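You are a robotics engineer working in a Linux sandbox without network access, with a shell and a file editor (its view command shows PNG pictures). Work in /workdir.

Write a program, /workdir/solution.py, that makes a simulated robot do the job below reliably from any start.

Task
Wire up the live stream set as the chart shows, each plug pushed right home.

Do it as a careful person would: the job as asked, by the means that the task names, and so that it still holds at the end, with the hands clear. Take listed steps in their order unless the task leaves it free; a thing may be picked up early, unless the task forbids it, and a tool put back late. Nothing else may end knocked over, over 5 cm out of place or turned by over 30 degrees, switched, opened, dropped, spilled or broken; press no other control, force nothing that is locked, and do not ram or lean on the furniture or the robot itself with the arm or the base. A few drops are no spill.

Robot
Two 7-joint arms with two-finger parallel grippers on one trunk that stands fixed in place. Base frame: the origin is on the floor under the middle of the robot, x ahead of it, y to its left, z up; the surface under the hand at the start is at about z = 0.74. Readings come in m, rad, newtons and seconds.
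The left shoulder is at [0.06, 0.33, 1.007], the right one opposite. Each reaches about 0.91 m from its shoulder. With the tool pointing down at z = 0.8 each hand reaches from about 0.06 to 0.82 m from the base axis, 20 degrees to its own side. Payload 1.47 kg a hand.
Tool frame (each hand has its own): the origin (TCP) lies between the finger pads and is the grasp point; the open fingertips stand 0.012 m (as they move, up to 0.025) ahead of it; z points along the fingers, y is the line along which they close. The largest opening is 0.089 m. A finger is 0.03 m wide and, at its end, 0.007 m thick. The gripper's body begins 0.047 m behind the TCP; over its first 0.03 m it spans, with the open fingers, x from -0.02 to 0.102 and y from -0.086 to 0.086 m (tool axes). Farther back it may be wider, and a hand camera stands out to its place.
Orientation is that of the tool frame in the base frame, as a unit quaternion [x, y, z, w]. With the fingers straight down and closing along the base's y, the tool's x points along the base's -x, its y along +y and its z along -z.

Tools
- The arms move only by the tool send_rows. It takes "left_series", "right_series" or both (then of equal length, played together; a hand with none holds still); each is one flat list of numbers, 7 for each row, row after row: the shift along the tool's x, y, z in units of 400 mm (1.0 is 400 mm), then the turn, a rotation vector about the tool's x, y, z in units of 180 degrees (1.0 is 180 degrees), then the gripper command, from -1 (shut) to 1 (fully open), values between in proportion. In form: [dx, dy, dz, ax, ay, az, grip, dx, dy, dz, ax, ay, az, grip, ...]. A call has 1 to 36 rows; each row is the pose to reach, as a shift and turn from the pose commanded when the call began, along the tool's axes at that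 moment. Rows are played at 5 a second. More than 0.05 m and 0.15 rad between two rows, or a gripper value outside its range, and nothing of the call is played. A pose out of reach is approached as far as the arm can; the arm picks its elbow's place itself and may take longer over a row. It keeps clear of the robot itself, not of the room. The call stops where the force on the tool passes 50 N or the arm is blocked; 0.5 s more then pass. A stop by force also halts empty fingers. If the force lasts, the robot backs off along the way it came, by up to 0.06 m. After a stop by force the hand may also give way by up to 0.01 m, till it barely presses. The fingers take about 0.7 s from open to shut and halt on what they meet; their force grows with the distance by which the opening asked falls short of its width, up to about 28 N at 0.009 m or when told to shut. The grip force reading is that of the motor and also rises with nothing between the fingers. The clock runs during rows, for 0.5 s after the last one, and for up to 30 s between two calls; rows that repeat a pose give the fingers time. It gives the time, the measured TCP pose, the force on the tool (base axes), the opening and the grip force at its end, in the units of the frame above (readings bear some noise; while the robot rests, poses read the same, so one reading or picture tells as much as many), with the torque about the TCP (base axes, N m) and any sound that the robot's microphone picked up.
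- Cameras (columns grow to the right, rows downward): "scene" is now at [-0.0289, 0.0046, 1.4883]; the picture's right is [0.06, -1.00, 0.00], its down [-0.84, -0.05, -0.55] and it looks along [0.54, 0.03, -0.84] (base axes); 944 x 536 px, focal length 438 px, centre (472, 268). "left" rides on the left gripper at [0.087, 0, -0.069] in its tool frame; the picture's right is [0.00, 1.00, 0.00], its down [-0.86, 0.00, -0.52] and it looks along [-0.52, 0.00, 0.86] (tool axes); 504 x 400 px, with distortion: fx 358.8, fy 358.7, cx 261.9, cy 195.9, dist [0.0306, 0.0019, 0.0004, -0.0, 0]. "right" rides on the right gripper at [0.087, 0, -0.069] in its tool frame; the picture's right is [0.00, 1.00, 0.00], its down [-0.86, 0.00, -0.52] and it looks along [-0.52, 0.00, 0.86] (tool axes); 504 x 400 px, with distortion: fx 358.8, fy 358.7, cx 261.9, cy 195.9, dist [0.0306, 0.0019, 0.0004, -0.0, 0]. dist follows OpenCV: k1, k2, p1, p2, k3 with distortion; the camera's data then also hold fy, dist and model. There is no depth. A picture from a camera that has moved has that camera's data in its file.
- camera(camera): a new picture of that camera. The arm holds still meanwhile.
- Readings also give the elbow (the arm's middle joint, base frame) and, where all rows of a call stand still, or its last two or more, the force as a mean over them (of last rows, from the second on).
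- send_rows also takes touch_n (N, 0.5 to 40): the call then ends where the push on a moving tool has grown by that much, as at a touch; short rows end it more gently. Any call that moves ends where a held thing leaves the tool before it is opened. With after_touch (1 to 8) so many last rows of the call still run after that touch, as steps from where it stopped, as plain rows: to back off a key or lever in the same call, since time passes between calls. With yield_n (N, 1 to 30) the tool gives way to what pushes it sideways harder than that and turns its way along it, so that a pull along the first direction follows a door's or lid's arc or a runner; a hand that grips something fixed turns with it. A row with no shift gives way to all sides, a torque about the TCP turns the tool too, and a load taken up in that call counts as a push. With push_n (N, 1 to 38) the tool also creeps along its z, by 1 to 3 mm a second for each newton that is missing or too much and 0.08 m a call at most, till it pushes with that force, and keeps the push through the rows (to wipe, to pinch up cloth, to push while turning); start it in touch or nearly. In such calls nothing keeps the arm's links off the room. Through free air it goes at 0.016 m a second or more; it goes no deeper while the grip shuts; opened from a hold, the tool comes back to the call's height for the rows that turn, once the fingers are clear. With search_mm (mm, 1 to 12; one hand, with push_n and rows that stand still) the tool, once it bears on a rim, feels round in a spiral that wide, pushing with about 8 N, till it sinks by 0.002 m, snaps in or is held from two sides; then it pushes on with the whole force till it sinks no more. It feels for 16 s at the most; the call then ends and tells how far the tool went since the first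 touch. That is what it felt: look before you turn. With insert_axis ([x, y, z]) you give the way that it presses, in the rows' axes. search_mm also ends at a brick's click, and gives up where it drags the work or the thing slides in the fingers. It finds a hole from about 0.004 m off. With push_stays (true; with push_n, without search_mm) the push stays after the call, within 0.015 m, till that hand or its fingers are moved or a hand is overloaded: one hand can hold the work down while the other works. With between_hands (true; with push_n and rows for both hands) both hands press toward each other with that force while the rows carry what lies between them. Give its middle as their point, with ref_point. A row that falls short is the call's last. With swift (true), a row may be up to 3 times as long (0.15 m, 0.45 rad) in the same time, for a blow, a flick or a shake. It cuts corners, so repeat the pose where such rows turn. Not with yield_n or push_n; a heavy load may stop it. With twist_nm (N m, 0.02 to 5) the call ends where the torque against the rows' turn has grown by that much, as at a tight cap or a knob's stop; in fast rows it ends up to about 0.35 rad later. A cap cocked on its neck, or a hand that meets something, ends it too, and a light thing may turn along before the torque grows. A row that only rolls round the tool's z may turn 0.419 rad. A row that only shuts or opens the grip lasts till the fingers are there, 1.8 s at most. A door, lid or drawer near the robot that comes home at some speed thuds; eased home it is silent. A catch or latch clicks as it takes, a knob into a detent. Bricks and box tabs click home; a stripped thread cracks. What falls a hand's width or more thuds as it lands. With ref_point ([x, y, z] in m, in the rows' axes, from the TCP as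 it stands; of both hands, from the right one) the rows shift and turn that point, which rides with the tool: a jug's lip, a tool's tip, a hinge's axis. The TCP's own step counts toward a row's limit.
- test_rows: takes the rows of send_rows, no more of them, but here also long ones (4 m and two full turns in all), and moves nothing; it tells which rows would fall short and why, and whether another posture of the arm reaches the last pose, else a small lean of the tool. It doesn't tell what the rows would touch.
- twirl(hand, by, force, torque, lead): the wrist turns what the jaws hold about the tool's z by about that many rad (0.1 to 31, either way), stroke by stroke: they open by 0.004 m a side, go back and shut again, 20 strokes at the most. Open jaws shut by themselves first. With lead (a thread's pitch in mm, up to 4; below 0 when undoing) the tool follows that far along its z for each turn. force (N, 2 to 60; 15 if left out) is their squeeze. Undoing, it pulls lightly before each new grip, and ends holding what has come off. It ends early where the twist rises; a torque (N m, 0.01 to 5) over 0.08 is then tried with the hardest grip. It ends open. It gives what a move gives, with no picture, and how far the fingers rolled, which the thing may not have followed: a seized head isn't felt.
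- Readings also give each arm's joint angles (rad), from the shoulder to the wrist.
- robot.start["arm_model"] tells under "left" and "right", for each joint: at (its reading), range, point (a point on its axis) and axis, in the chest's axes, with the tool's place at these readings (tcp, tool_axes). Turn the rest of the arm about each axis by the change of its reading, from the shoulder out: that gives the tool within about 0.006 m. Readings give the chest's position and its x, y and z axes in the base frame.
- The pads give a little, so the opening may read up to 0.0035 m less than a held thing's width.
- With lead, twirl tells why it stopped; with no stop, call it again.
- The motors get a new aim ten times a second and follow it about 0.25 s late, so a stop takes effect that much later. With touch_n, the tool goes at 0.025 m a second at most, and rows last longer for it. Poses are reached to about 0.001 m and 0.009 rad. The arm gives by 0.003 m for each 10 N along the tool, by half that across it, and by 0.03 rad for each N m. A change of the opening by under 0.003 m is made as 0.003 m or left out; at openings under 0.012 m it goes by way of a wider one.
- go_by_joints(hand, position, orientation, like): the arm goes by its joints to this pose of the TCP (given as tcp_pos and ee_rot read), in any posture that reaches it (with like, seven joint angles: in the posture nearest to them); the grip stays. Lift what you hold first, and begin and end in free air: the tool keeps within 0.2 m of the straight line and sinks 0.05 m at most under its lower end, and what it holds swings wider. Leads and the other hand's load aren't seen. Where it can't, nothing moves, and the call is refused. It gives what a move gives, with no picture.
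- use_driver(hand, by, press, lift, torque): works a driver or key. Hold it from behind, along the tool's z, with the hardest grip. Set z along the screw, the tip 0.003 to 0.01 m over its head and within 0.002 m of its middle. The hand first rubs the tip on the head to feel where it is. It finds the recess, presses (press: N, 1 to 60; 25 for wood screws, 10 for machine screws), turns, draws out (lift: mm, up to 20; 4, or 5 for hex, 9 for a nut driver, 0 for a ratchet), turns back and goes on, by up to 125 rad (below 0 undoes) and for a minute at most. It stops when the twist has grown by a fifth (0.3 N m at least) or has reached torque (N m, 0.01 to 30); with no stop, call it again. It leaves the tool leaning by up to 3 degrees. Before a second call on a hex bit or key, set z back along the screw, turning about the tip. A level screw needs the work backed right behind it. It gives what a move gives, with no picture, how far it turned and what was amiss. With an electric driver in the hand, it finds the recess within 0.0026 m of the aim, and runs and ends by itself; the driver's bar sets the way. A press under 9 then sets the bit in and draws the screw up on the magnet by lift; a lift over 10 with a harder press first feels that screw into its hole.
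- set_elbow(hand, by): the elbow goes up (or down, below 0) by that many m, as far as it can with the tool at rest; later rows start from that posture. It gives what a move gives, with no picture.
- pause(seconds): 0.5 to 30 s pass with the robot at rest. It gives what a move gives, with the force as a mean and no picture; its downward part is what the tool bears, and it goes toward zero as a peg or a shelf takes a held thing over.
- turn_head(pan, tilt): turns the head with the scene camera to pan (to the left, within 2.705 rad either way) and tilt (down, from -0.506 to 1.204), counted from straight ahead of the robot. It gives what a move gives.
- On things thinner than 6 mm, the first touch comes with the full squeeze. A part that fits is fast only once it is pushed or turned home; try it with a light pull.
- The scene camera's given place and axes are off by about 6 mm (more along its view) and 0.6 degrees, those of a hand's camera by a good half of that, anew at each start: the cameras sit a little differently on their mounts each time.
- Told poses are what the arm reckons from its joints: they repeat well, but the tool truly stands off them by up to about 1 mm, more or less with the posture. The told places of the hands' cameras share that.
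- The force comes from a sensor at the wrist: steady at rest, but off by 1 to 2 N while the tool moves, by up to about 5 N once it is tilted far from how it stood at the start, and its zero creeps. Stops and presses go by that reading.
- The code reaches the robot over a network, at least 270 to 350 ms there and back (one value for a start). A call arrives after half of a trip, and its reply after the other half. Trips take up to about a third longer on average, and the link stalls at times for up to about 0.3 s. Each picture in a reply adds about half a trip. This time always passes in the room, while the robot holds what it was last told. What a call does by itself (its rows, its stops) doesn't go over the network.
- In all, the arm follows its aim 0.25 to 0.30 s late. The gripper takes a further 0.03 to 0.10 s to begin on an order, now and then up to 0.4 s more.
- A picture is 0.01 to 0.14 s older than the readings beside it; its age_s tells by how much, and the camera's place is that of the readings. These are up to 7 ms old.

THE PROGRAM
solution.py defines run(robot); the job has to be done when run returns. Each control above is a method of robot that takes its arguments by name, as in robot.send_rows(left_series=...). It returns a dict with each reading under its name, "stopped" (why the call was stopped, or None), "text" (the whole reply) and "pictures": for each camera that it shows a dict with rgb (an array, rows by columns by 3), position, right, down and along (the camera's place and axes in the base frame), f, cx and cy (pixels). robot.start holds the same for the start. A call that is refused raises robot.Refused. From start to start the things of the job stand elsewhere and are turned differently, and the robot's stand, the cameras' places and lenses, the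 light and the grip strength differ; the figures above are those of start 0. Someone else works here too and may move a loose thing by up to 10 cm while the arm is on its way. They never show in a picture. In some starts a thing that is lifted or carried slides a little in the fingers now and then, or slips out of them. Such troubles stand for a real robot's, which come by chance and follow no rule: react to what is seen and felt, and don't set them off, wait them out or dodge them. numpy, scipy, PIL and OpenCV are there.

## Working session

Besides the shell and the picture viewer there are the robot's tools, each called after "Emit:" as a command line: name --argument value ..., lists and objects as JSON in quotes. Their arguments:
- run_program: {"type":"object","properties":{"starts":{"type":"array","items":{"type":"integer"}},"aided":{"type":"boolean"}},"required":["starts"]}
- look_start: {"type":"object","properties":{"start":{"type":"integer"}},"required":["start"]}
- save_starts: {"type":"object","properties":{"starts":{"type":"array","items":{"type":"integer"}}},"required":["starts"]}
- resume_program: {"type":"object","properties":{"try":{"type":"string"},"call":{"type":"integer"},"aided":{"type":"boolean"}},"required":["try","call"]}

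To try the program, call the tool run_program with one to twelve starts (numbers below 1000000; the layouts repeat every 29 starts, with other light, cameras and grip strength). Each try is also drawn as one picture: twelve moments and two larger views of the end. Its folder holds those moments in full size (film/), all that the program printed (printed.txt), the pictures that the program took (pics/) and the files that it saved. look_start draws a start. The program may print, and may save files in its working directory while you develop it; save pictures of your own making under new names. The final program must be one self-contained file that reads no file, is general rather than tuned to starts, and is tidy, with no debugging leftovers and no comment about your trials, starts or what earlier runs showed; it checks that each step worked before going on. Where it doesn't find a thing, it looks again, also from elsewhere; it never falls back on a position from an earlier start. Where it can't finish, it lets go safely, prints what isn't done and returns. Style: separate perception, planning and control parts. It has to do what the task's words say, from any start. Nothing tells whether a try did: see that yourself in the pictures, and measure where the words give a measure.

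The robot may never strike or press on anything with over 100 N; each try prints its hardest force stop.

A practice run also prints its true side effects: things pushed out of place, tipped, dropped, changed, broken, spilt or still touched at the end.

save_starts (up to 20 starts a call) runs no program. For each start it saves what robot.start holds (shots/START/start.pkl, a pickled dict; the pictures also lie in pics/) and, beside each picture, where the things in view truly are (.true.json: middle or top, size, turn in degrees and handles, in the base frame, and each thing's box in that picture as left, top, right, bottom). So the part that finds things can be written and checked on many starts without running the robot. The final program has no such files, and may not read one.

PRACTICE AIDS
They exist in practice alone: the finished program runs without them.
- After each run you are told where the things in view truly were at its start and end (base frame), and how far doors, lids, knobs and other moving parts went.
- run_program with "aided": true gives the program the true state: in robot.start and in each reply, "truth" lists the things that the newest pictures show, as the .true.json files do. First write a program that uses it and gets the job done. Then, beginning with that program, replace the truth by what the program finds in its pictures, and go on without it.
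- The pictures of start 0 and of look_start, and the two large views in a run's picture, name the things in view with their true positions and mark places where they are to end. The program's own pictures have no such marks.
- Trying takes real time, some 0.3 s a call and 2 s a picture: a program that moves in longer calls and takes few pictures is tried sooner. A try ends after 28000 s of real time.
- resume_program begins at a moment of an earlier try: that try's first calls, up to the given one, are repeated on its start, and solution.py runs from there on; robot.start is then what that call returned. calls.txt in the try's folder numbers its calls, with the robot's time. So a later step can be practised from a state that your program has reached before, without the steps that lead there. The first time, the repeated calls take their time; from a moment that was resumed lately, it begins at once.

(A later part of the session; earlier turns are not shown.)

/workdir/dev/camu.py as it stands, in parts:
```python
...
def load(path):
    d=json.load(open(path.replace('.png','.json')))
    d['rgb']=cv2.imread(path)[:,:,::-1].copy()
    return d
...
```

View /workdir/v/a.png

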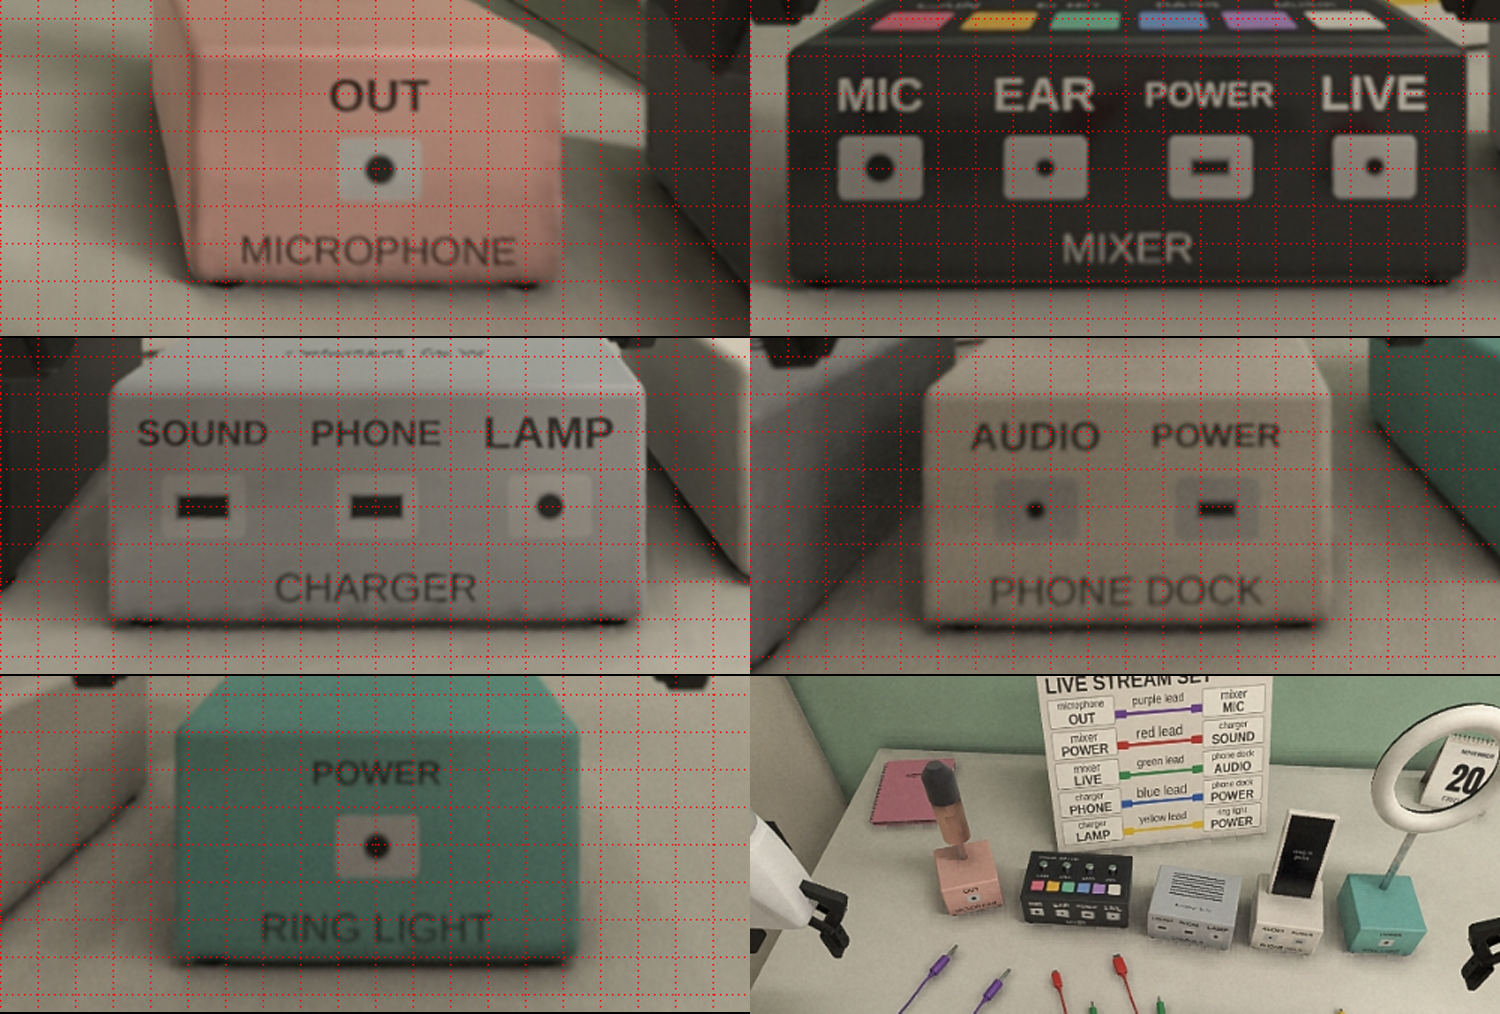

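```bash
cd /workdir; cat > dev/base.py <<'EOF'
import numpy as np, cv2, pickle, os, time
from scipy.spatial.transform import Rotation as Rot
LOG=open('log.txt','w')
np.set_printoptions(suppress=True,linewidth=200)
def print(*a):
    LOG.write(' '.join(str(x) for x in a)+'\n'); LOG.flush()
DOWN = np.diag([-1.0, 1.0, -1.0])
def rz(a): return Rot.from_euler('z', a).as_matrix()
def ry(a): return Rot.from_euler('y', a).as_matrix()
def rx(a): return Rot.from_euler('x', a).as_matrix()
def tool(yaw=0, tilt=0, flip=False):
    R = rz(np.radians(yaw)) @ ry(-np.radians(tilt)) @ DOWN
    return R @ rz(np.pi) if flip else R
def g(w): return 2*w/0.089-1
def u(a): return np.array([np.cos(np.radians(a)),np.sin(np.radians(a)),0])
class Ctl:
    def __init__(s, robot):
        s.r = robot; s.last = robot.start; s.grip = {'left': 1.0, 'right': 1.0}; s.n = 0
        s.cmd={h:s.pose(h) for h in s.grip}
    def pose(s, h):
        return np.array(s.last[h + '_tcp_pos']), Rot.from_quat(s.last[h + '_ee_rot']).as_matrix()
    def rows(s, h, p, R, grip=None, step=0.04, n=None, hold=0):
        p0, R0 = s.cmd[h]
        d = R0.T @ (np.array(p) - p0); w = Rot.from_matrix(R0.T @ R).as_rotvec()
        if n is None: n = int(max(1, np.ceil(np.linalg.norm(d) / step), np.ceil(np.linalg.norm(w) / 0.13)))
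        if grip is not None: s.grip[h] = grip
        out = []
        for i in list(range(1, n + 1)) + [n] * hold:
            out += list(d * i / n / 0.4) + list(w * i / n / np.pi) + [s.grip[h]]
        return [float(x) for x in out]
    def extra(s):
        return [(k,v) for k,v in s.last.items() if not k.startswith(('left_','right_','left j','right j','chest','head','text','pict','time','truth','stopped '))and v is not None]
    def move(s, h, p, R, grip=None, step=0.04, hold=0, quiet=False, **kw):
        s.last = s.r.send_rows(**{h + '_series': s.rows(h, p, R, grip, step, hold=hold)}, **kw)
        pp, RR = s.pose(h)
        s.cmd[h]=(pp,RR) if s.last['stopped'] or 'push_n' in kw else (np.array(p,float),R)
        if not quiet: print('move', h, 't', s.last['time'], np.round(pp, 4), 'err', np.round((pp - p) * 1000, 1), round(np.degrees(Rot.from_matrix(RR.T @ R).magnitude()), 2), 'F', s.last[h + '_contact_force'], 'w', s.last[h + '_width'], s.extra())
        return s.last
    def snap(s, cam, tag=''):
        r = s.r.camera(camera=cam); s.n += 1
        pickle.dump(r, open(f'snap_{s.n:03d}_{cam}_{tag}.pkl', 'wb'))
        pickle.dump(s.last,open(f'state_{s.n:03d}.pkl','wb'))
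        return r
EOF
cat > dev/e5.py <<'EOF'
def job(c,h,cen,yaw,total,pin,sock,syaw,o,hp):
    print('---',cen)
    gp=np.array(cen)+u(yaw)*(total/2-pin-0.019); gp[2]=0.7665
    c.move(h,gp+[0,0,0.05],tool(yaw),grip=g(0.04),quiet=True)
    c.move(h,gp,tool(yaw),step=0.015,hold=1,quiet=True)
    c.move(h,gp,tool(yaw),grip=-1,hold=3); dz=c.pose(h)[0][2]-cen[2]; c.snap(h,'grasp')
    c.move(h,gp+[0,0,0.04],tool(yaw),step=0.015,quiet=True)
    home=np.array(sock)-u(syaw)*0.019+[0,0,dz]; R=tool(syaw); L=rz(np.radians(syaw))
    tgt=home-u(syaw)*(pin+0.006)
    c.move(h,tgt-u(syaw)*0.01,R,step=0.015,hold=1,quiet=True)
    sg=1 if o=='left' else -1
    RH=rx(-sg*np.radians(40))@tool(-sg*90)
    c.move(o,np.array(hp)-RH[:,2]*0.06+[0,sg*0.05,0.05],RH,grip=-1)
    c.move(o,np.array(hp)-RH[:,2]*0.025+[0,0,0.025],RH,quiet=True)
    c.move(o,np.array(hp)-RH[:,2]*0.025,RH,touch_n=3,step=0.004)
    c.move(o,*c.cmd[o],hold=8,push_n=30,push_stays=True,insert_axis=[float(v) for v in RH.T@[0,0,-1]])
    c.move(h,tgt,R,step=0.005,hold=1)
    for k in range(2):
        c.move(h,c.cmd[h][0]+tgt-c.pose(h)[0],R,hold=1,quiet=True); print('fix',np.round(L.T@(c.pose(h)[0]-tgt)*1000,1))
    c.snap(h,'pre')
    for k in range(40):
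        d=(c.pose(h)[0]-home)@u(syaw)
        c.move(h,c.cmd[h][0]+u(syaw)*(0.003 if d<-0.014 and abs(c.last[h+'_contact_force'][0])<2 else 0.0012),R,hold=2,quiet=True)
        F=L.T@c.last[h+'_contact_force']
        print('rel',np.round(L.T@(c.pose(h)[0]-home)*1000,1),'F',F.round(1),'other',c.last[o+'_contact_force'],c.extra())
        if F[0]<-33 or d>0.008: break
    c.snap(h,'home')
    c.move(h,*c.pose(h),hold=2,quiet=True)
    c.move(h,*c.cmd[h],grip=g(0.03),hold=2,quiet=True)
    c.move(h,c.cmd[h][0]+[0,0,0.04],R,quiet=True)
    c.move(o,c.pose(o)[0]+[0,0,0.04],RH,quiet=True)
    c.move(h,c.cmd[h][0]+[0.06,0,0.05],R,grip=1,quiet=True); c.snap(h,'top')
    c.move(h,c.cmd[h][0]+[-0.1,0,0.0],R,quiet=True)
def run(robot):
    c = Ctl(robot)
    c.move('left',[0.4,0.3,0.95],tool()); c.move('right',[0.45,-0.2,0.98],tool())
    job(c,'left',[0.479,0.246,0.7475],-24,0.076,0.030,[0.6191,0.196,0.7742],-0.5,'right',[0.725,0.055,0.806])
    job(c,'left',[0.497,0.149,0.745],20,0.044,0.0065,[0.6186,0.1083,0.7742],-0.5,'right',[0.725,0.055,0.806])
    c.move('right',[0.55,-0.2,0.98],tool()); c.move('left',[0.5,0.2,0.98],tool())
    job(c,'right',[0.446,-0.309,0.7465],-3,0.050,0.0095,[0.5831,-0.1113,0.7739],-9.1,'left',[0.69,-0.03,0.806])
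    job(c,'right',[0.414,-0.072,0.745],-9,0.051,0.012,[0.5904,-0.066,0.7739],-9.1,'left',[0.69,-0.03,0.806])
EOF
cat dev/base.py dev/e5.py > solution.py
```

```text
(no output)
```

Emit:
run_program --starts '[0]'

```text
start 0: the program crashed; ended at 101 s after 68 calls; force stops 1, the hardest at 53 N; side effects: stream hub is still touched; stream red lead a is still touched; picture: runs/007_start0/film.png
truly, at the start (base frame, m): purple lead middle [0.385, 0.347, 0.743]; purple plug middle [0.523, 0.345, 0.747], turned -114.0 degrees; purple plug middle [0.479, 0.246, 0.747], turned -114.0 degrees; red lead middle [0.406, 0.059, 0.743]; red plug middle [0.497, 0.149, 0.745], turned -70.0 degrees; red plug middle [0.533, 0.047, 0.745], turned -70.0 degrees; green lead middle [0.324, 0.01, 0.743]; green plug middle [0.433, 0.083, 0.746], turned -80.0 degrees; green plug middle [0.451, -0.024, 0.746], turned -81.0 degrees; blue lead middle [0.291, -0.108, 0.741]; blue plug middle [0.414, -0.072, 0.745], turned -99.0 degrees; blue plug middle [0.398, -0.178, 0.745], turned -99.0 degrees; yellow lead middle [0.326, -0.357, 0.743]; yellow plug middle [0.446, -0.309, 0.746], turned -93.0 degrees; yellow plug middle [0.44, -0.417, 0.746], turned -93.0 degrees; phone dock middle [0.645, -0.233, 0.844], turned -97.0 degrees
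truly, at the end (base frame, m): purple lead middle [0.46, 0.239, 0.75]; purple plug middle [0.531, 0.351, 0.748], turned -70.0 degrees; purple plug middle [0.622, 0.196, 0.774], turned -92.0 degrees; red lead middle [0.445, 0.072, 0.752]; red plug middle [0.581, 0.109, 0.774], turned -90.0 degrees; red plug middle [0.533, 0.047, 0.745], turned -70.0 degrees; green lead middle [0.324, 0.01, 0.743]; green plug middle [0.433, 0.083, 0.746], turned -80.0 degrees; green plug middle [0.451, -0.024, 0.746], turned -81.0 degrees; blue lead middle [0.291, -0.108, 0.741]; blue plug middle [0.414, -0.072, 0.745], turned -99.0 degrees; blue plug middle [0.398, -0.178, 0.745], turned -99.0 degrees; yellow lead middle [0.326, -0.357, 0.743]; yellow plug middle [0.446, -0.309, 0.746], turned -93.0 degrees; yellow plug middle [0.44, -0.417, 0.746], turned -93.0 degrees; charger middle [0.65, -0.075, 0.773], turned -99.0 degrees
Traceback (most recent call last):
  File "solution.py", line 81, in run
    job(c,'left',[0.497,0.149,0.745],20,0.044,0.0065,[0.6186,0.1083,0.7742],-0.5,'right',[0.725,0.055,0.806])
    ~~~^^^^^^^^^^^^^^^^^^^^^^^^^^^^^^^^^^^^^^^^^^^^^^^^^^^^^^^^^^^^^^^^^^^^^^^^^^^^^^^^^^^^^^^^^^^^^^^^^^^^^^
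  File "solution.py", line 58, in job
    c.move(o,np.array(hp)-RH[:,2]*0.025,RH,touch_n=3,step=0.004)
    ~~~~~~^^^^^^^^^^^^^^^^^^^^^^^^^^^^^^^^^^^^^^^^^^^^^^^^^^^^^^
  File "solution.py", line 34, in move
    s.last = s.r.send_rows(**{h + '_series': s.rows(h, p, R, grip, step, hold=hold)}, **kw)
             ~~~~~~~~~~~~~^^^^^^^^^^^^^^^^^^^^^^^^^^^^^^^^^^^^^^^^^^^^^^^^^^^^^^^^^^^^^^^^^
Refused: series must be a list of 7 to 252 entries
```

```bash
cd /workdir; D=$(ls -d runs/* | tail -1); cut -c1-200 $D/log.txt | head -90
```

```text
move left t 1.9 [0.3995 0.3002 0.9502] err [-0.5  0.2  0.2] 0.16 F [-0.4, -0.1, 0.0] w 0.0889 []
move right t 3.2 [ 0.4497 -0.1995  0.9799] err [-0.3  0.5 -0.1] 0.2 F [-0.8, 0.2, -0.1] w 0.0889 []
--- [0.479, 0.246, 0.7475]
move left t 8.9 [0.4689 0.2501 0.7663] err [-0.1 -0.4 -0.2] 0.15 F [-0.2, 0.2, 0.2] w 0.0147 []
move right t 16.1 [ 0.6205 -0.0964  0.9318] err [-104.5  -62.8   29.8] 36.81 F [-0.6, 0.0, 0.4] w 0.0 [('right hand out of reach, approached as far as the arm can', 'row 9 (row 9: joint 7 at its end (
move right t 19.8 [ 0.6301 -0.0673  0.8614] err [ -94.9 -106.2   36.2] 37.34 F [-0.4, 0.3, 0.7] w 0.0 []
move right t 22.4 [ 0.6223 -0.0724  0.8343] err [-102.7 -111.3    9.1] 36.64 F [4.9, 3.3, 26.5] w 0.0 []
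move left t 24.1 [0.5637 0.1967 0.7934] err [-0.4  0.2  0.4] 0.14 F [-0.2, 0.0, -0.2] w 0.0147 []
fix [ 0.1 -0.3 -0.6]
fix [-0.4 -0.2  0.7]
rel [-33.6   0.2   0.6] F [-0.1  0.1 -0.1] other [8.3, 6.3, 27.7] []
rel [-30.1  -0.1   0.8] F [-0.2  0.1 -0.2] other [8.2, 6.3, 27.6] []
rel [-27.4   0.3   0.7] F [-0.1  0.1 -0.2] other [8.2, 6.2, 27.4] []
rel [-24.3   0.4   0. ] F [-0.5  1.9 -1.7] other [8.1, 5.9, 27.6] []
rel [-21.4   0.3   0. ] F [-0.4  2.5 -0.9] other [8.2, 6.1, 27.6] []
rel [-18.9   0.2  -0.2] F [-2.   2.9  0.1] other [8.1, 6.2, 27.4] []
rel [-18.2   0.3  -0.3] F [-2.9  3.1  0.8] other [8.2, 6.0, 27.3] []
rel [-17.3   0.3   0.1] F [-4.9  3.2  1.5] other [8.3, 6.2, 27.3] []
rel [-15.7   0.4   0.1] F [-4.3  3.2  1. ] other [8.3, 6.2, 27.3] []
rel [-14.7   0.4  -0.1] F [-4.1  3.1  1. ] other [8.3, 6.1, 27.1] []
rel [-13.4   0.3   0.1] F [-4.3  3.1  1.1] other [8.3, 6.1, 27.5] []
rel [-12.1   0.3   0. ] F [-4.1  3.1  1. ] other [8.2, 6.2, 27.3] []
rel [-11.5   0.2  -0.2] F [-5.4  3.3  1.6] other [8.3, 6.2, 27.3] []
rel [-11.2   0.2  -0.2] F [-6.7  3.6  2. ] other [8.5, 6.2, 27.3] []
rel [-10.8   0.1   0. ] F [-8.5  3.8  2.6] other [8.4, 6.3, 27.2] []
rel [-10.    0.3   0.1] F [-10.9   4.4   3.5] other [8.6, 6.3, 27.1] []
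rel [-9.8  0.3  0.1] F [-11.9   4.5   3.9] other [8.6, 6.3, 27.1] []
rel [-9.4  0.5  0.1] F [-13.2   4.8   4.6] other [8.7, 6.2, 27.0] []
rel [-7.7  0.1  0. ] F [-12.7   4.9   4.6] other [8.5, 6.3, 27.0] []
rel [-6.5  0.3  0.2] F [-12.6   4.9   4.9] other [8.6, 6.3, 27.2] []
rel [-5.   0.3  0.1] F [-12.6   4.6   4.6] other [8.6, 6.4, 27.0] []
rel [-4.1  0.3  0.2] F [-12.5   4.6   4.5] other [8.7, 6.2, 27.1] []
rel [-2.5  0.5  0.1] F [-12.5   4.3   4.5] other [8.6, 6.4, 27.0] []
rel [-1.7  0.3  0.1] F [-12.7   4.3   4.6] other [8.6, 6.4, 27.1] []
rel [-0.1  0.3  0. ] F [-12.7   4.7   4.8] other [8.7, 6.3, 27.1] [('heard', 'snap')]
rel [ 0.4  0.3 -0.1] F [-12.9   4.6   4.7] other [8.6, 6.3, 27.0] []
rel [1.1 0.2 0. ] F [-15.    5.1   5.4] other [8.8, 6.5, 27.0] []
rel [ 2.4  0.6 -0.2] F [-15.    5.3   5. ] other [8.7, 6.4, 27.3] []
rel [ 3.3  0.8 -0.1] F [-15.3   5.4   5.1] other [8.6, 6.2, 27.1] []
rel [ 4.7  0.9 -0.3] F [-15.9   6.7   5.6] other [8.8, 6.2, 27.1] []
rel [ 5.2  0.9 -0.3] F [-16.4   6.7   6. ] other [8.9, 6.1, 27.2] []
rel [ 6.2  0.8 -0.3] F [-16.8   6.7   6.4] other [8.7, 6.3, 27.0] []
rel [ 7.7  0.7 -0.3] F [-15.    6.1   4.3] other [8.6, 6.2, 26.9] []
rel [10.9  0.  -0.7] F [-9.7  3.9  2.2] other [8.4, 6.1, 27.3] []
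rel [12.1 -0.1 -0.8] F [-8.9  3.4  1.7] other [8.3, 6.1, 27.2] []
--- [0.497, 0.149, 0.745]
move left t 93.6 [0.4932 0.1477 0.7665] err [-0.5 -0.1  0. ] 0.08 F [0.0, -0.2, 0.1] w 0.0141 []
move right t 99.0 [ 0.6225 -0.0723  0.8343] err [-102.5  -38.7  -67.7] 36.74 F [-9.1, -1.4, 30.7] w 0.0 [('right hand out of reach, approached as far as the arm can', 'row 1 (row 1: joint 7 at its end
```

Emit:
save_starts --starts '[29,58,87]'

```text
shots/29: start.pkl, pics/000_scene.true.json, pics/000_right.true.json, pics/000_left.true.json
shots/58: start.pkl, pics/000_scene.true.json, pics/000_right.true.json, pics/000_left.true.json
shots/87: start.pkl, pics/000_scene.true.json, pics/000_right.true.json, pics/000_left.true.json
```

```bash
cd /workdir; for s in 0 29 58 87; do python3 -c "
import json,pickle
T=json.load(open('shots/$s/pics/000_scene.true.json'))['things']
d=pickle.load(open('shots/$s/start.pkl','rb'))
print([(t['centre'],t.get('yaw')) for t in T][1::5],d['left_tcp_pos'],d['pictures']['scene']['f'],d['pictures']['scene']['position'])"; done; grep -m1 "out of reach" runs/007_start0/log.txt | cut -c150-900
```

```text
[([0.523, 0.345, 0.747], -114.0), ([0.324, 0.01, 0.743], None), ([0.398, -0.178, 0.745], -99.0)] [0.3731, 0.1183, 1.0716] 437.5 [-0.0289  0.0046  1.4883]
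[([0.523, 0.345, 0.747], -114.0), ([0.324, 0.01, 0.743], None), ([0.398, -0.178, 0.745], -99.0)] [0.4371, 0.1521, 1.0336] 359.9 [-0.0294  0.0064  1.488 ]
[([0.523, 0.345, 0.747], -114.0), ([0.324, 0.01, 0.743], None), ([0.398, -0.178, 0.745], -99.0)] [0.4444, 0.1287, 1.0074] 424.4 [-0.0302 -0.0094  1.4874]
[([0.523, 0.345, 0.747], -114.0), ([0.324, 0.01, 0.743], None), ([0.398, -0.178, 0.745], -99.0)] [0.4272, 0.1766, 1.0165] 321.7 [-0.0288  0.0022  1.4883]
s the arm can', 'row 9 (row 9: joint 7 at its end (1 is at the shoulder); short by 0.025 m and 0.122 rad)')]
```

```bash
cd /workdir; cat > dev/e6.py <<'EOF'
def job(c,name,h,cen,yaw,total,pin,sock,syaw):
    gp=np.array(cen)+u(yaw)*(total/2-pin-0.019); gp[2]=0.7665
    c.move(h,gp+[0,0,0.07]+u(yaw)*0.02,tool(yaw),grip=g(0.04),quiet=True); c.snap(h,'above')
    c.move(h,gp+[0,0,0.025],tool(yaw),quiet=True); c.snap(h,'near')
    c.move(h,gp,tool(yaw),step=0.015,hold=1,quiet=True)
    c.move(h,gp,tool(yaw),grip=-1,hold=3,quiet=True); dz=c.pose(h)[0][2]-cen[2]; c.snap(h,'grasp')
    c.move(h,gp+[0,0,0.04],tool(yaw),step=0.015,quiet=True)
    home=np.array(sock)-u(syaw)*0.019+[0,0,dz]; R=tool(syaw); L=rz(np.radians(syaw))
    tgt=home-u(syaw)*(pin+0.005)
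    c.move(h,tgt-u(syaw)*0.02,R,step=0.015,hold=1,quiet=True); c.snap(h,'far')
    c.move(h,tgt,R,step=0.005,hold=1,quiet=True); c.snap(h,'pre')
    out=f'{name} off {np.round(L.T@(c.pose(h)[0]-tgt)*1000,1)[1:]} '
    if pin>0.02: c.move(h,home-u(syaw)*0.016,R,step=0.003,quiet=True)
    for k in range(40):
        c.move(h,c.cmd[h][0]+u(syaw)*0.002,R,hold=2,quiet=True)
        d=(c.pose(h)[0]-home)@u(syaw); F=L.T@c.last[h+'_contact_force']
        if F[0]<-1: out+=f'{d*1000:.1f}:{-F[0]:.0f} '
        if c.extra(): out+=str(c.extra())
        if F[0]<-33 or d>0.004 or 'heard' in c.last: break
    print(out)
    c.snap(h,'home')
    c.move(h,*c.pose(h),hold=2,quiet=True)
    c.move(h,*c.cmd[h],grip=g(0.03),hold=2,quiet=True)
    c.move(h,c.cmd[h][0]+[0,0,0.04],R,quiet=True)
    c.move(h,c.cmd[h][0]+[0.03,0,0.05],R,grip=1,quiet=True); c.snap(h,'top')
    c.move(h,c.cmd[h][0]+[-0.1,0,0.0],R,quiet=True)
def run(robot):
    c = Ctl(robot)
    c.move('left',[0.4,0.3,0.95],tool(),quiet=True); c.move('right',[0.4,-0.3,0.95],tool(),quiet=True)
    for h,sy in (('left',1),('right',-1)):
        for w in (0.089,0.04):
            c.move(h,[0.40,sy*0.3,0.83],tool(0,0),grip=g(w),hold=4,quiet=True); c.snap(h,'fing')
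    job(c,'jack','left',[0.523,0.345,0.7475],-24,0.076,0.030,[0.6439,0.3122,0.7742],21)
    job(c,'usbc','left',[0.497,0.149,0.745],20,0.044,0.0065,[0.6186,0.1083,0.7742],-0.5)
    c.move('left',[0.4,0.35,0.95],tool(),quiet=True)
    job(c,'barrel','right',[0.44,-0.417,0.7465],-3,0.050,0.0095,[0.5887,-0.3956,0.7739],0)
    job(c,'usba','right',[0.414,-0.072,0.745],-9,0.051,0.012,[0.5904,-0.066,0.7739],-9.1)
    job(c,'mini','right',[0.451,-0.024,0.746],9,0.052,0.014,[0.5868,-0.2025,0.7739],-6.6)
EOF
cat dev/base.py dev/e6.py > solution.py
```

```text
(no output)
```

Emit:
run_program --starts '[0,29,58,87]'

```text
start 0: the program ran to its end; ended at 222 s after 165 calls; force stops 0; side effects: none; picture: runs/009_start0/film.png
truly, at the start (base frame, m): purple lead middle [0.385, 0.347, 0.743]; purple plug middle [0.523, 0.345, 0.747], turned -114.0 degrees; purple plug middle [0.479, 0.246, 0.747], turned -114.0 degrees; red lead middle [0.406, 0.059, 0.743]; red plug middle [0.497, 0.149, 0.745], turned -70.0 degrees; red plug middle [0.533, 0.047, 0.745], turned -70.0 degrees; green lead middle [0.324, 0.01, 0.743]; green plug middle [0.433, 0.083, 0.746], turned -80.0 degrees; green plug middle [0.451, -0.024, 0.746], turned -81.0 degrees; blue lead middle [0.291, -0.108, 0.741]; blue plug middle [0.414, -0.072, 0.745], turned -99.0 degrees; blue plug middle [0.398, -0.178, 0.745], turned -99.0 degrees; yellow lead middle [0.326, -0.357, 0.743]; yellow plug middle [0.446, -0.309, 0.746], turned -93.0 degrees; yellow plug middle [0.44, -0.417, 0.746], turned -93.0 degrees; phone dock middle [0.645, -0.233, 0.844], turned -97.0 degrees
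truly, at the end (base frame, m): purple lead middle [0.472, 0.303, 0.75]; purple plug middle [0.642, 0.31, 0.774], turned -69.0 degrees; purple plug middle [0.499, 0.2, 0.748], turned -121.0 degrees; red lead middle [0.461, 0.082, 0.75]; red plug middle [0.608, 0.107, 0.774], turned -91.0 degrees; red plug middle [0.533, 0.047, 0.745], turned -70.0 degrees; green lead middle [0.421, -0.088, 0.75]; green plug middle [0.431, 0.093, 0.746], turned -34.0 degrees; green plug middle [0.577, -0.198, 0.774], turned -97.0 degrees; blue lead middle [0.428, -0.076, 0.753]; blue plug middle [0.576, -0.062, 0.774], turned -99.0 degrees; blue plug middle [0.413, -0.218, 0.745], turned -164.0 degrees; yellow lead middle [0.414, -0.386, 0.75]; yellow plug middle [0.46, -0.293, 0.747], turned -72.0 degrees; yellow plug middle [0.574, -0.395, 0.774], turned -90.0 degrees; phone dock middle [0.65, -0.232, 0.844], turned -99.0 degrees

start 29: the program ran to its end; ended at 232 s after 167 calls; force stops 0; side effects: none; picture: runs/009_start29/film.png
truly, at the start (base frame, m): purple lead middle [0.385, 0.347, 0.743]; purple plug middle [0.523, 0.345, 0.747], turned -114.0 degrees; purple plug middle [0.479, 0.246, 0.747], turned -114.0 degrees; red lead middle [0.406, 0.059, 0.743]; red plug middle [0.497, 0.149, 0.745], turned -70.0 degrees; red plug middle [0.533, 0.047, 0.745], turned -70.0 degrees; green lead middle [0.324, 0.01, 0.743]; green plug middle [0.433, 0.083, 0.746], turned -80.0 degrees; green plug middle [0.451, -0.024, 0.746], turned -81.0 degrees; blue lead middle [0.291, -0.108, 0.741]; blue plug middle [0.414, -0.072, 0.745], turned -99.0 degrees; blue plug middle [0.398, -0.178, 0.745], turned -99.0 degrees; yellow lead middle [0.326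, -0.357, 0.743]; yellow plug middle [0.446, -0.309, 0.746], turned -93.0 degrees; yellow plug middle [0.44, -0.417, 0.746], turned -93.0 degrees; ring light middle [0.655, -0.395, 0.929], turned -90.0 degrees
truly, at the end (base frame, m): purple lead middle [0.468, 0.299, 0.75]; purple plug middle [0.636, 0.31, 0.774], turned -69.0 degrees; purple plug middle [0.504, 0.199, 0.748], turned -117.0 degrees; red lead middle [0.461, 0.081, 0.75]; red plug middle [0.609, 0.106, 0.774], turned -91.0 degrees; red plug middle [0.533, 0.047, 0.745], turned -70.0 degrees; green lead middle [0.426, -0.09, 0.749]; green plug middle [0.431, 0.093, 0.746], turned -33.0 degrees; green plug middle [0.583, -0.199, 0.774], turned -97.0 degrees; blue lead middle [0.435, -0.068, 0.75]; blue plug middle [0.582, -0.062, 0.774], turned -99.0 degrees; blue plug middle [0.432, -0.223, 0.745], turned -172.0 degrees; yellow lead middle [0.415, -0.388, 0.751]; yellow plug middle [0.46, -0.293, 0.747], turned -71.0 degrees; yellow plug middle [0.574, -0.395, 0.774], turned -90.0 degrees; phone dock middle [0.653, -0.233, 0.844], turned -99.0 degrees

start 58: the program ran to its end; ended at 235 s after 167 calls; force stops 0; side effects: none; picture: runs/009_start58/film.png
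truly, at the start (base frame, m): purple lead middle [0.385, 0.347, 0.743]; purple plug middle [0.523, 0.345, 0.747], turned -114.0 degrees; purple plug middle [0.479, 0.246, 0.747], turned -114.0 degrees; red lead middle [0.406, 0.059, 0.743]; red plug middle [0.497, 0.149, 0.745], turned -70.0 degrees; red plug middle [0.533, 0.047, 0.745], turned -70.0 degrees; green lead middle [0.324, 0.01, 0.743]; green plug middle [0.433, 0.083, 0.746], turned -80.0 degrees; green plug middle [0.451, -0.024, 0.746], turned -81.0 degrees; blue lead middle [0.291, -0.108, 0.741]; blue plug middle [0.414, -0.072, 0.745], turned -99.0 degrees; blue plug middle [0.398, -0.178, 0.745], turned -99.0 degrees; yellow lead middle [0.326, -0.357, 0.743]; yellow plug middle [0.446, -0.309, 0.746], turned -93.0 degrees; yellow plug middle [0.44, -0.417, 0.746], turned -93.0 degrees; mixer middle [0.679, 0.13, 0.779], turned -91.0 degrees
truly, at the end (base frame, m): purple lead middle [0.47, 0.299, 0.75]; purple plug middle [0.638, 0.309, 0.774], turned -69.0 degrees; purple plug middle [0.505, 0.197, 0.748], turned -118.0 degrees; red lead middle [0.461, 0.081, 0.75]; red plug middle [0.608, 0.107, 0.774], turned -90.0 degrees; red plug middle [0.533, 0.047, 0.745], turned -70.0 degrees; green lead middle [0.422, -0.09, 0.749]; green plug middle [0.431, 0.093, 0.746], turned -34.0 degrees; green plug middle [0.576, -0.201, 0.774], turned -97.0 degrees; blue lead middle [0.432, -0.066, 0.75]; blue plug middle [0.578, -0.062, 0.774], turned -100.0 degrees; blue plug middle [0.431, -0.22, 0.745], turned -169.0 degrees; yellow lead middle [0.416, -0.387, 0.75]; yellow plug middle [0.46, -0.293, 0.747], turned -71.0 degrees; yellow plug middle [0.575, -0.395, 0.774], turned -90.0 degrees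; phone dock middle [0.645, -0.233, 0.844], turned -97.0 degrees

start 87: the program ran to its end; ended at 246 s after 166 calls; force stops 0; side effects: none; picture: runs/009_start87/film.png
truly, at the start (base frame, m): purple lead middle [0.385, 0.347, 0.743]; purple plug middle [0.523, 0.345, 0.747], turned -114.0 degrees; purple plug middle [0.479, 0.246, 0.747], turned -114.0 degrees; red lead middle [0.406, 0.059, 0.743]; red plug middle [0.497, 0.149, 0.745], turned -70.0 degrees; red plug middle [0.533, 0.047, 0.745], turned -70.0 degrees; green lead middle [0.324, 0.01, 0.743]; green plug middle [0.433, 0.083, 0.746], turned -80.0 degrees; green plug middle [0.451, -0.024, 0.746], turned -81.0 degrees; blue lead middle [0.291, -0.108, 0.741]; blue plug middle [0.414, -0.072, 0.745], turned -99.0 degrees; blue plug middle [0.398, -0.178, 0.745], turned -99.0 degrees; yellow lead middle [0.326, -0.357, 0.743]; yellow plug middle [0.446, -0.309, 0.746], turned -93.0 degrees; yellow plug middle [0.44, -0.417, 0.746], turned -93.0 degrees; mixer middle [0.679, 0.13, 0.779], turned -91.0 degrees
truly, at the end (base frame, m): purple lead middle [0.471, 0.304, 0.75]; purple plug middle [0.638, 0.309, 0.774], turned -69.0 degrees; purple plug middle [0.499, 0.2, 0.748], turned -122.0 degrees; red lead middle [0.461, 0.081, 0.75]; red plug middle [0.609, 0.107, 0.773], turned -91.0 degrees; red plug middle [0.533, 0.047, 0.745], turned -70.0 degrees; green lead middle [0.423, -0.09, 0.749]; green plug middle [0.43, 0.091, 0.746], turned -34.0 degrees; green plug middle [0.58, -0.199, 0.774], turned -97.0 degrees; blue lead middle [0.43, -0.068, 0.749]; blue plug middle [0.577, -0.061, 0.774], turned -100.0 degrees; blue plug middle [0.43, -0.222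, 0.745], turned -169.0 degrees; yellow lead middle [0.414, -0.387, 0.75]; yellow plug middle [0.46, -0.293, 0.747], turned -73.0 degrees; yellow plug middle [0.573, -0.395, 0.774], turned -90.0 degrees; phone dock middle [0.653, -0.234, 0.844], turned -99.0 degrees
```

```bash
cd /workdir; for D in $(ls -d runs/* | tail -4); do echo $D; cut -c1-300 $D/log.txt; done
```

```text
runs/009_start0
jack off [ 0.2 -0.2] -17.8:8 -14.2:6 -12.6:7 -12.2:9 -11.6:12 -10.7:16 -8.9:15 -7.7:16 -6.2:16 -1.4:9 0.7:8 3.1:9 5.4:9 
usbc off [ 0.  -0.2] -7.1:3 -6.5:5 -5.7:9 -5.3:13 -4.8:16 -2.4:16 -0.3:16 0.9:17 5.1:10 
barrel off [0.2 0.2] -7.0:3 -5.6:5 -4.5:7 -3.8:9 -3.1:12 0.0:11 [('heard', 'snap')]
usba off [-0.1 -0.2] -9.6:2 -8.5:4 -7.9:7 -6.9:9 -6.1:11 -6.0:14 -2.9:12 -0.7:11 [('heard', 'snap')]
mini off [-0.2  0.3] -9.5:1 -8.1:3 -6.8:6 -4.6:6 -3.6:6 -3.0:10 -1.0:10 0.5:11 2.1:11 4.2:11 
runs/009_start29
jack off [0.2 0.2] -15.0:4 -13.2:3 -11.9:5 -11.2:8 -10.4:10 -9.6:13 -6.7:11 -4.8:11 -2.7:11 -0.7:11 [('heard', 'snap')]
usbc off [ 0.2 -0.1] -6.3:3 -5.6:5 -5.5:10 -5.4:14 -3.1:14 -2.2:14 0.7:13 2.4:13 6.0:9 
barrel off [ 0.2 -0.1] -7.1:3 -6.3:4 -5.0:7 -4.3:10 -3.6:13 -1.0:13 0.9:13 [('heard', 'snap')]
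usba off [0.5 0. ] -10.7:3 -9.9:5 -9.0:7 -8.7:10 -8.6:14 -6.4:13 -4.7:14 -2.7:13 1.9:8 4.2:8 
mini off [-0.1 -0.1] -10.2:3 -9.4:4 -7.3:5 -5.8:6 -5.2:9 -4.7:11 -3.6:13 -2.2:14 -0.1:14 1.5:14 3.7:15 7.8:9 
runs/009_start58
jack off [-0.   0.4] -15.3:5 -13.7:5 -12.1:6 -11.4:7 -10.9:12 -10.1:15 -8.1:16 -6.7:15 -4.9:15 -2.4:15 -0.3:14 1.6:15 [('heard', 'snap')]
usbc off [-0.5  0.2] -6.1:2 -5.3:5 -5.1:10 -4.8:14 -2.4:12 -1.1:14 1.3:14 1.4:17 5.4:13 [('heard', 'snap')]
barrel off [-0.3 -0.3] -7.7:3 -6.8:5 -5.8:9 -4.7:10 -4.2:14 -3.7:17 -2.7:21 1.4:16 [('heard', 'snap')]
usba off [ 0.1 -0.3] -9.9:3 -9.1:4 -8.5:7 -7.6:9 -6.6:12 -6.5:15 -4.4:14 -0.8:11 1.1:12 [('heard', 'snap')]
mini off [ 0.2 -0.6] -9.7:1 -8.8:2 -7.7:4 -5.9:4 -4.4:6 -3.3:9 -2.6:12 -2.1:15 0.6:13 2.1:14 [('heard', 'snap')]
runs/009_start87
jack off [ 0.3 -0.1] -15.8:4 -13.8:4 -12.5:6 -11.9:8 -11.0:12 -10.4:15 -8.7:14 -6.5:13 -3.9:14 -2.4:14 -0.2:13 1.0:14 [('heard', 'snap')]
usbc off [-0.4 -0.4] -6.5:2 -5.4:4 -5.1:10 -4.4:13 -3.4:14 -0.9:14 0.7:13 2.4:14 5.8:9 
barrel off [ 0.1 -0.2] -6.6:2 -5.3:4 -4.5:7 -3.4:9 -2.3:12 0.1:11 [('heard', 'snap')]
usba off [0.4 0.3] -10.0:2 -8.4:5 -8.3:6 -7.2:9 -6.4:11 -5.6:13 -3.5:13 -0.6:10 0.2:12 [('heard', 'snap')]
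mini off [-0.1  0.7] -9.3:1 -7.9:2 -7.1:5 -6.4:7 -3.3:6 -3.0:9 -2.2:12 -0.8:12 1.7:12 3.3:12 7.1:9 
```

```bash
cd /workdir; python3 - <<'EOF'
s=open('dev/e6.py').read()
s=s.replace("""        c.move(h,c.cmd[h][0]+u(syaw)*0.002,R,hold=2,quiet=True)
""","""        dn=0
        if k and F[0]<-6.5:
            dn=np.clip((max(14,-F[0])-F[2])/3000,0,0.003)
        c.move(h,c.cmd[h][0]+u(syaw)*(0.002 if dn<0.002 else 0.0005)-[0,0,dn],R,hold=2,quiet=True)
""").replace("{-F[0]:.0f} '","{-F[0]:.0f}/{F[2]:.0f}/{(c.pose(h)[0]-home)[2]*1000:.1f} '")
s=s.replace("    c.snap(h,'home')\n","    c.snap(h,'home'); print('   pitch',np.degrees(Rot.from_matrix(R.T@c.pose(h)[1]).as_rotvec()).round(1),c.last[h+'_ft_torque'])\n")
open('dev/e7.py','w').write(s)
EOF
cat dev/base.py dev/e7.py > solution.py
```

```text
(no output)
```

Emit:
run_program --starts '[29,87]'

```text
start 29: the program ran to its end; ended at 272 s after 193 calls; force stops 1, the hardest at 50 N; side effects: none; picture: runs/010_start29/film.png
truly, at the start (base frame, m): purple lead middle [0.385, 0.347, 0.743]; purple plug middle [0.523, 0.345, 0.747], turned -114.0 degrees; purple plug middle [0.479, 0.246, 0.747], turned -114.0 degrees; red lead middle [0.406, 0.059, 0.743]; red plug middle [0.497, 0.149, 0.745], turned -70.0 degrees; red plug middle [0.533, 0.047, 0.745], turned -70.0 degrees; green lead middle [0.324, 0.01, 0.743]; green plug middle [0.433, 0.083, 0.746], turned -80.0 degrees; green plug middle [0.451, -0.024, 0.746], turned -81.0 degrees; blue lead middle [0.291, -0.108, 0.741]; blue plug middle [0.414, -0.072, 0.745], turned -99.0 degrees; blue plug middle [0.398, -0.178, 0.745], turned -99.0 degrees; yellow lead middle [0.326, -0.357, 0.743]; yellow plug middle [0.446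, -0.309, 0.746], turned -93.0 degrees; yellow plug middle [0.44, -0.417, 0.746], turned -93.0 degrees; ring light middle [0.655, -0.395, 0.929], turned -90.0 degrees
truly, at the end (base frame, m): purple lead middle [0.465, 0.304, 0.749]; purple plug middle [0.633, 0.307, 0.774], turned -69.0 degrees; purple plug middle [0.494, 0.206, 0.748], turned -119.0 degrees; red lead middle [0.461, 0.082, 0.745]; red plug middle [0.607, 0.11, 0.766], turned -91.0 degrees; red plug middle [0.533, 0.047, 0.745], turned -70.0 degrees; green lead middle [0.417, -0.09, 0.749]; green plug middle [0.429, 0.092, 0.746], turned -39.0 degrees; green plug middle [0.572, -0.2, 0.773], turned -96.0 degrees; blue lead middle [0.381, -0.052, 0.744]; blue plug middle [0.521, -0.048, 0.745], turned -118.0 degrees; blue plug middle [0.415, -0.198, 0.745], turned -148.0 degrees; yellow lead middle [0.417, -0.39, 0.75]; yellow plug middle [0.462, -0.29, 0.747], turned -66.0 degrees; yellow plug middle [0.573, -0.396, 0.774], turned -89.0 degrees; phone dock middle [0.645, -0.233, 0.844], turned -96.0 degrees

start 87: the program ran to its end; ended at 264 s after 178 calls; force stops 0; side effects: none; picture: runs/010_start87/film.png
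truly, at the start (base frame, m): purple lead middle [0.385, 0.347, 0.743]; purple plug middle [0.523, 0.345, 0.747], turned -114.0 degrees; purple plug middle [0.479, 0.246, 0.747], turned -114.0 degrees; red lead middle [0.406, 0.059, 0.743]; red plug middle [0.497, 0.149, 0.745], turned -70.0 degrees; red plug middle [0.533, 0.047, 0.745], turned -70.0 degrees; green lead middle [0.324, 0.01, 0.743]; green plug middle [0.433, 0.083, 0.746], turned -80.0 degrees; green plug middle [0.451, -0.024, 0.746], turned -81.0 degrees; blue lead middle [0.291, -0.108, 0.741]; blue plug middle [0.414, -0.072, 0.745], turned -99.0 degrees; blue plug middle [0.398, -0.178, 0.745], turned -99.0 degrees; yellow lead middle [0.326, -0.357, 0.743]; yellow plug middle [0.446, -0.309, 0.746], turned -93.0 degrees; yellow plug middle [0.44, -0.417, 0.746], turned -93.0 degrees; mixer middle [0.679, 0.13, 0.779], turned -91.0 degrees
truly, at the end (base frame, m): purple lead middle [0.466, 0.303, 0.749]; purple plug middle [0.632, 0.307, 0.774], turned -69.0 degrees; purple plug middle [0.498, 0.203, 0.748], turned -119.0 degrees; red lead middle [0.459, 0.08, 0.745]; red plug middle [0.603, 0.109, 0.765], turned -90.0 degrees; red plug middle [0.533, 0.047, 0.745], turned -70.0 degrees; green lead middle [0.326, 0.007, 0.743]; green plug middle [0.433, 0.083, 0.746], turned -80.0 degrees; green plug middle [0.454, -0.031, 0.746], turned -79.0 degrees; blue lead middle [0.518, -0.185, 0.768]; blue plug middle [0.585, -0.114, 0.775], turned -71.0 degrees; blue plug middle [0.382, -0.288, 0.745], turned 126.0 degrees; yellow lead middle [0.416, -0.387, 0.75]; yellow plug middle [0.461, -0.293, 0.747], turned -71.0 degrees; yellow plug middle [0.575, -0.395, 0.774], turned -90.0 degrees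; phone dock middle [0.647, -0.236, 0.844], turned -95.0 degrees
```

```bash
cd /workdir; for D in $(ls -d runs/* | tail -2); do echo $D; cut -c1-400 $D/log.txt; done
```

```text
runs/010_start29
jack off [-0.2  0.1] -15.2:4/1/-0.4 -13.2:3/1/-0.3 -12.0:5/2/-0.5 -11.1:8/4/-0.4 -10.9:10/9/-0.6 -10.8:16/13/-0.6 -10.5:20/15/-0.9 -10.1:25/19/-1.4 -9.2:26/22/-2.6 -7.5:27/22/-3.6 -4.4:26/21/-6.1 -2.4:26/20/-7.9 -0.3:25/20/-9.6 2.4:24/18/-11.9 9.3:13/14/-13.2 
   pitch [ 0.1  0.1 -0.1] [-0.03, 0.28, 0.07]
usbc off [1. 1.] [('stops so far', '1, the hardest at 50 N')][('stops so far', '1, the hardest at 50 N')]-6.0:3/-0/0.2 [('stops so far', '1, the hardest at 50 N')]-5.2:5/-1/0.1 [('stops so far', '1, the hardest at 50 N')]-4.7:8/2/0.1 [('stops so far', '1, the hardest at 50 N')]-4.2:10/5/0.0 [('stops so far', '1, the hardest at 50 N')]-4.2:14/11/-0.1 [('stops so far', '1, the hardest at 50 N')]-4.0
   pitch [ 0.1  0.5 -0.3] [0.07, -0.03, 0.13]
barrel off [-0.4  0.2] [('stops so far', '1, the hardest at 50 N')][('stops so far', '1, the hardest at 50 N')][('stops so far', '1, the hardest at 50 N')]-7.9:3/1/-0.5 [('stops so far', '1, the hardest at 50 N')]-7.1:4/2/-0.4 [('stops so far', '1, the hardest at 50 N')]-5.9:7/3/-0.1 [('stops so far', '1, the hardest at 50 N')]-4.9:9/6/-0.1 [('stops so far', '1, the hardest at 50 N')]-4.3:11/10/-1
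   pitch [-0.2  0.2  0. ] [0.1, 0.2, -0.06]
usba off [-0.3  1. ] [('stops so far', '1, the hardest at 50 N')][('stops so far', '1, the hardest at 50 N')][('stops so far', '1, the hardest at 50 N')]-9.7:3/-2/-0.4 [('stops so far', '1, the hardest at 50 N')]-9.0:5/-1/-0.1 [('stops so far', '1, the hardest at 50 N')]-8.1:7/-0/0.0 [('stops so far', '1, the hardest at 50 N')]-7.3:8/4/-0.2 [('stops so far', '1, the hardest at 50 N')]-7.1:9/8/-0.4
   pitch [-0.2  0.6 -0.2] [0.03, 0.22, -0.07]
mini off [-0.6  0.8] [('stops so far', '1, the hardest at 50 N')][('stops so far', '1, the hardest at 50 N')][('stops so far', '1, the hardest at 50 N')][('stops so far', '1, the hardest at 50 N')][('stops so far', '1, the hardest at 50 N')][('stops so far', '1, the hardest at 50 N')]-6.7:3/-1/0.4 [('stops so far', '1, the hardest at 50 N')]-4.9:2/-3/-0.5 [('stops so far', '1, the hardest at 50 N'
   pitch [0.3 1.4 0.1] [-0.05, 0.62, -0.15]
runs/010_start87
jack off [-0.2  0.2] -15.1:4/0/-0.5 -14.0:4/-0/-0.3 -12.6:6/1/-0.3 -11.9:8/2/-0.5 -11.5:11/7/-0.8 -11.5:14/11/-0.9 -11.1:19/14/-1.1 -10.7:23/17/-1.4 -10.5:27/22/-2.0 -8.8:28/23/-3.5 -6.0:27/22/-5.6 -3.5:27/22/-7.4 -1.8:25/22/-8.9 0.7:25/20/-11.1 7.3:16/14/-13.4 
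   pitch [0.1 0.1 0. ] [0.04, -0.23, 0.26]
usbc off [-0.3  0.6] -6.4:2/0/-0.3 -5.3:5/1/-0.3 -5.2:9/3/-0.2 -5.3:12/8/-0.3 -5.2:18/12/-0.3 -4.4:22/14/-2.2 -3.5:21/13/-5.2 -1.3:16/11/-8.3 0.0:17/10/-10.6 1.1:15/9/-12.9 2.6:17/9/-15.2 5.0:13/10/-16.4 
   pitch [-0.2 -0.1  0.1] [0.09, -0.01, 0.13]
barrel off [-0.2 -0.3] -6.9:2/0/0.3 -5.7:4/1/0.2 -4.7:6/2/0.3 -3.6:9/4/0.3 -1.7:11/9/0.2 1.1:11/12/-0.2 [('heard', 'snap')]
   pitch [ 0.2 -0.2  0.2] [-0.04, -0.09, -0.03]
usba off [0.3 0. ] -9.6:2/-0/-0.3 -8.4:4/0/-0.2 -7.3:6/1/-0.1 -6.8:9/2/-0.1 -6.4:9/5/-0.2 -6.1:13/11/-0.2 -4.8:15/13/-0.7 -1.8:12/13/-1.3 [('heard', 'snap')]
   pitch [ 0.2 -0.1 -0. ] [-0.14, -0.05, -0.12]
mini off [2.1 0.4] -17.8:2/-1/-0.1 -16.0:2/-1/0.0 -13.7:2/-1/-0.3 -11.9:2/-1/0.6 -10.6:2/-1/-0.1 -8.4:2/-1/-0.6 -6.4:3/-1/-0.1 -4.4:2/-1/-0.1 -2.4:3/-1/-0.1 -0.4:2/-1/-0.2 1.4:3/-1/0.2 2.1:6/-0/-0.3 2.3:9/1/-0.4 2.5:10/3/-2.9 2.5:11/3/-5.6 2.6:13/4/-8.9 2.8:13/5/-11.4 2.7:15/5/-14.3 2.6:15/4/-17.8 3.2:14/4/-21.2 3.2:14/5/-23.3 4.3:14/5/-26.5 
   pitch [-0.1  0.5 -0.9] [0.06, 0.01, 0.12]
```

```bash
cd /workdir; sed -i "s/'truth','stopped ')/'truth','stopped ','stops')/" dev/base.py; python3 - <<'EOF'
s=open('dev/e6.py').read()
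s=s.replace("""        c.move(h,c.cmd[h][0]+u(syaw)*0.002,R,hold=2,quiet=True)
        d=(c.pose(h)[0]-home)@u(syaw); F=L.T@c.last[h+'_contact_force']
""","""        dv=np.array([0.0015,0,0])
        if k and F[0]<-2:
            dv[1]=np.clip(F[1]/4000,-0.001,0.001); dv[2]=np.clip((F[2]-FZ)/4000,-0.001,0.001)+(0.0002 if F[0]>-10 else 0)
        c.move(h,c.cmd[h][0]+L@dv,R,hold=2,quiet=True)
        d=(c.pose(h)[0]-home)@u(syaw); F=L.T@(c.last[h+'_contact_force']-F0); T=L.T@(c.last[h+'_ft_torque']-T0)
""").replace("{-F[0]:.0f} '","{-F[0]:.0f}/{F[1]:.0f}/{F[2]:.0f} '")
s=s.replace("    if pin>0.02","    F0=np.array(c.last[h+'_contact_force']); T0=np.array(c.last[h+'_ft_torque'])\n    if pin>0.02")
s=s.replace("print(out)","print(out,T.round(2))").replace("def job","FZ=0\ndef job")
s=s.replace("; c.snap(h,'above')","").replace("; c.snap(h,'near')","").replace("; c.snap(h,'far')","")
open('dev/e8.py','w').write(s)
EOF
cat dev/base.py dev/e8.py > solution.py
```

```text
(no output)
```

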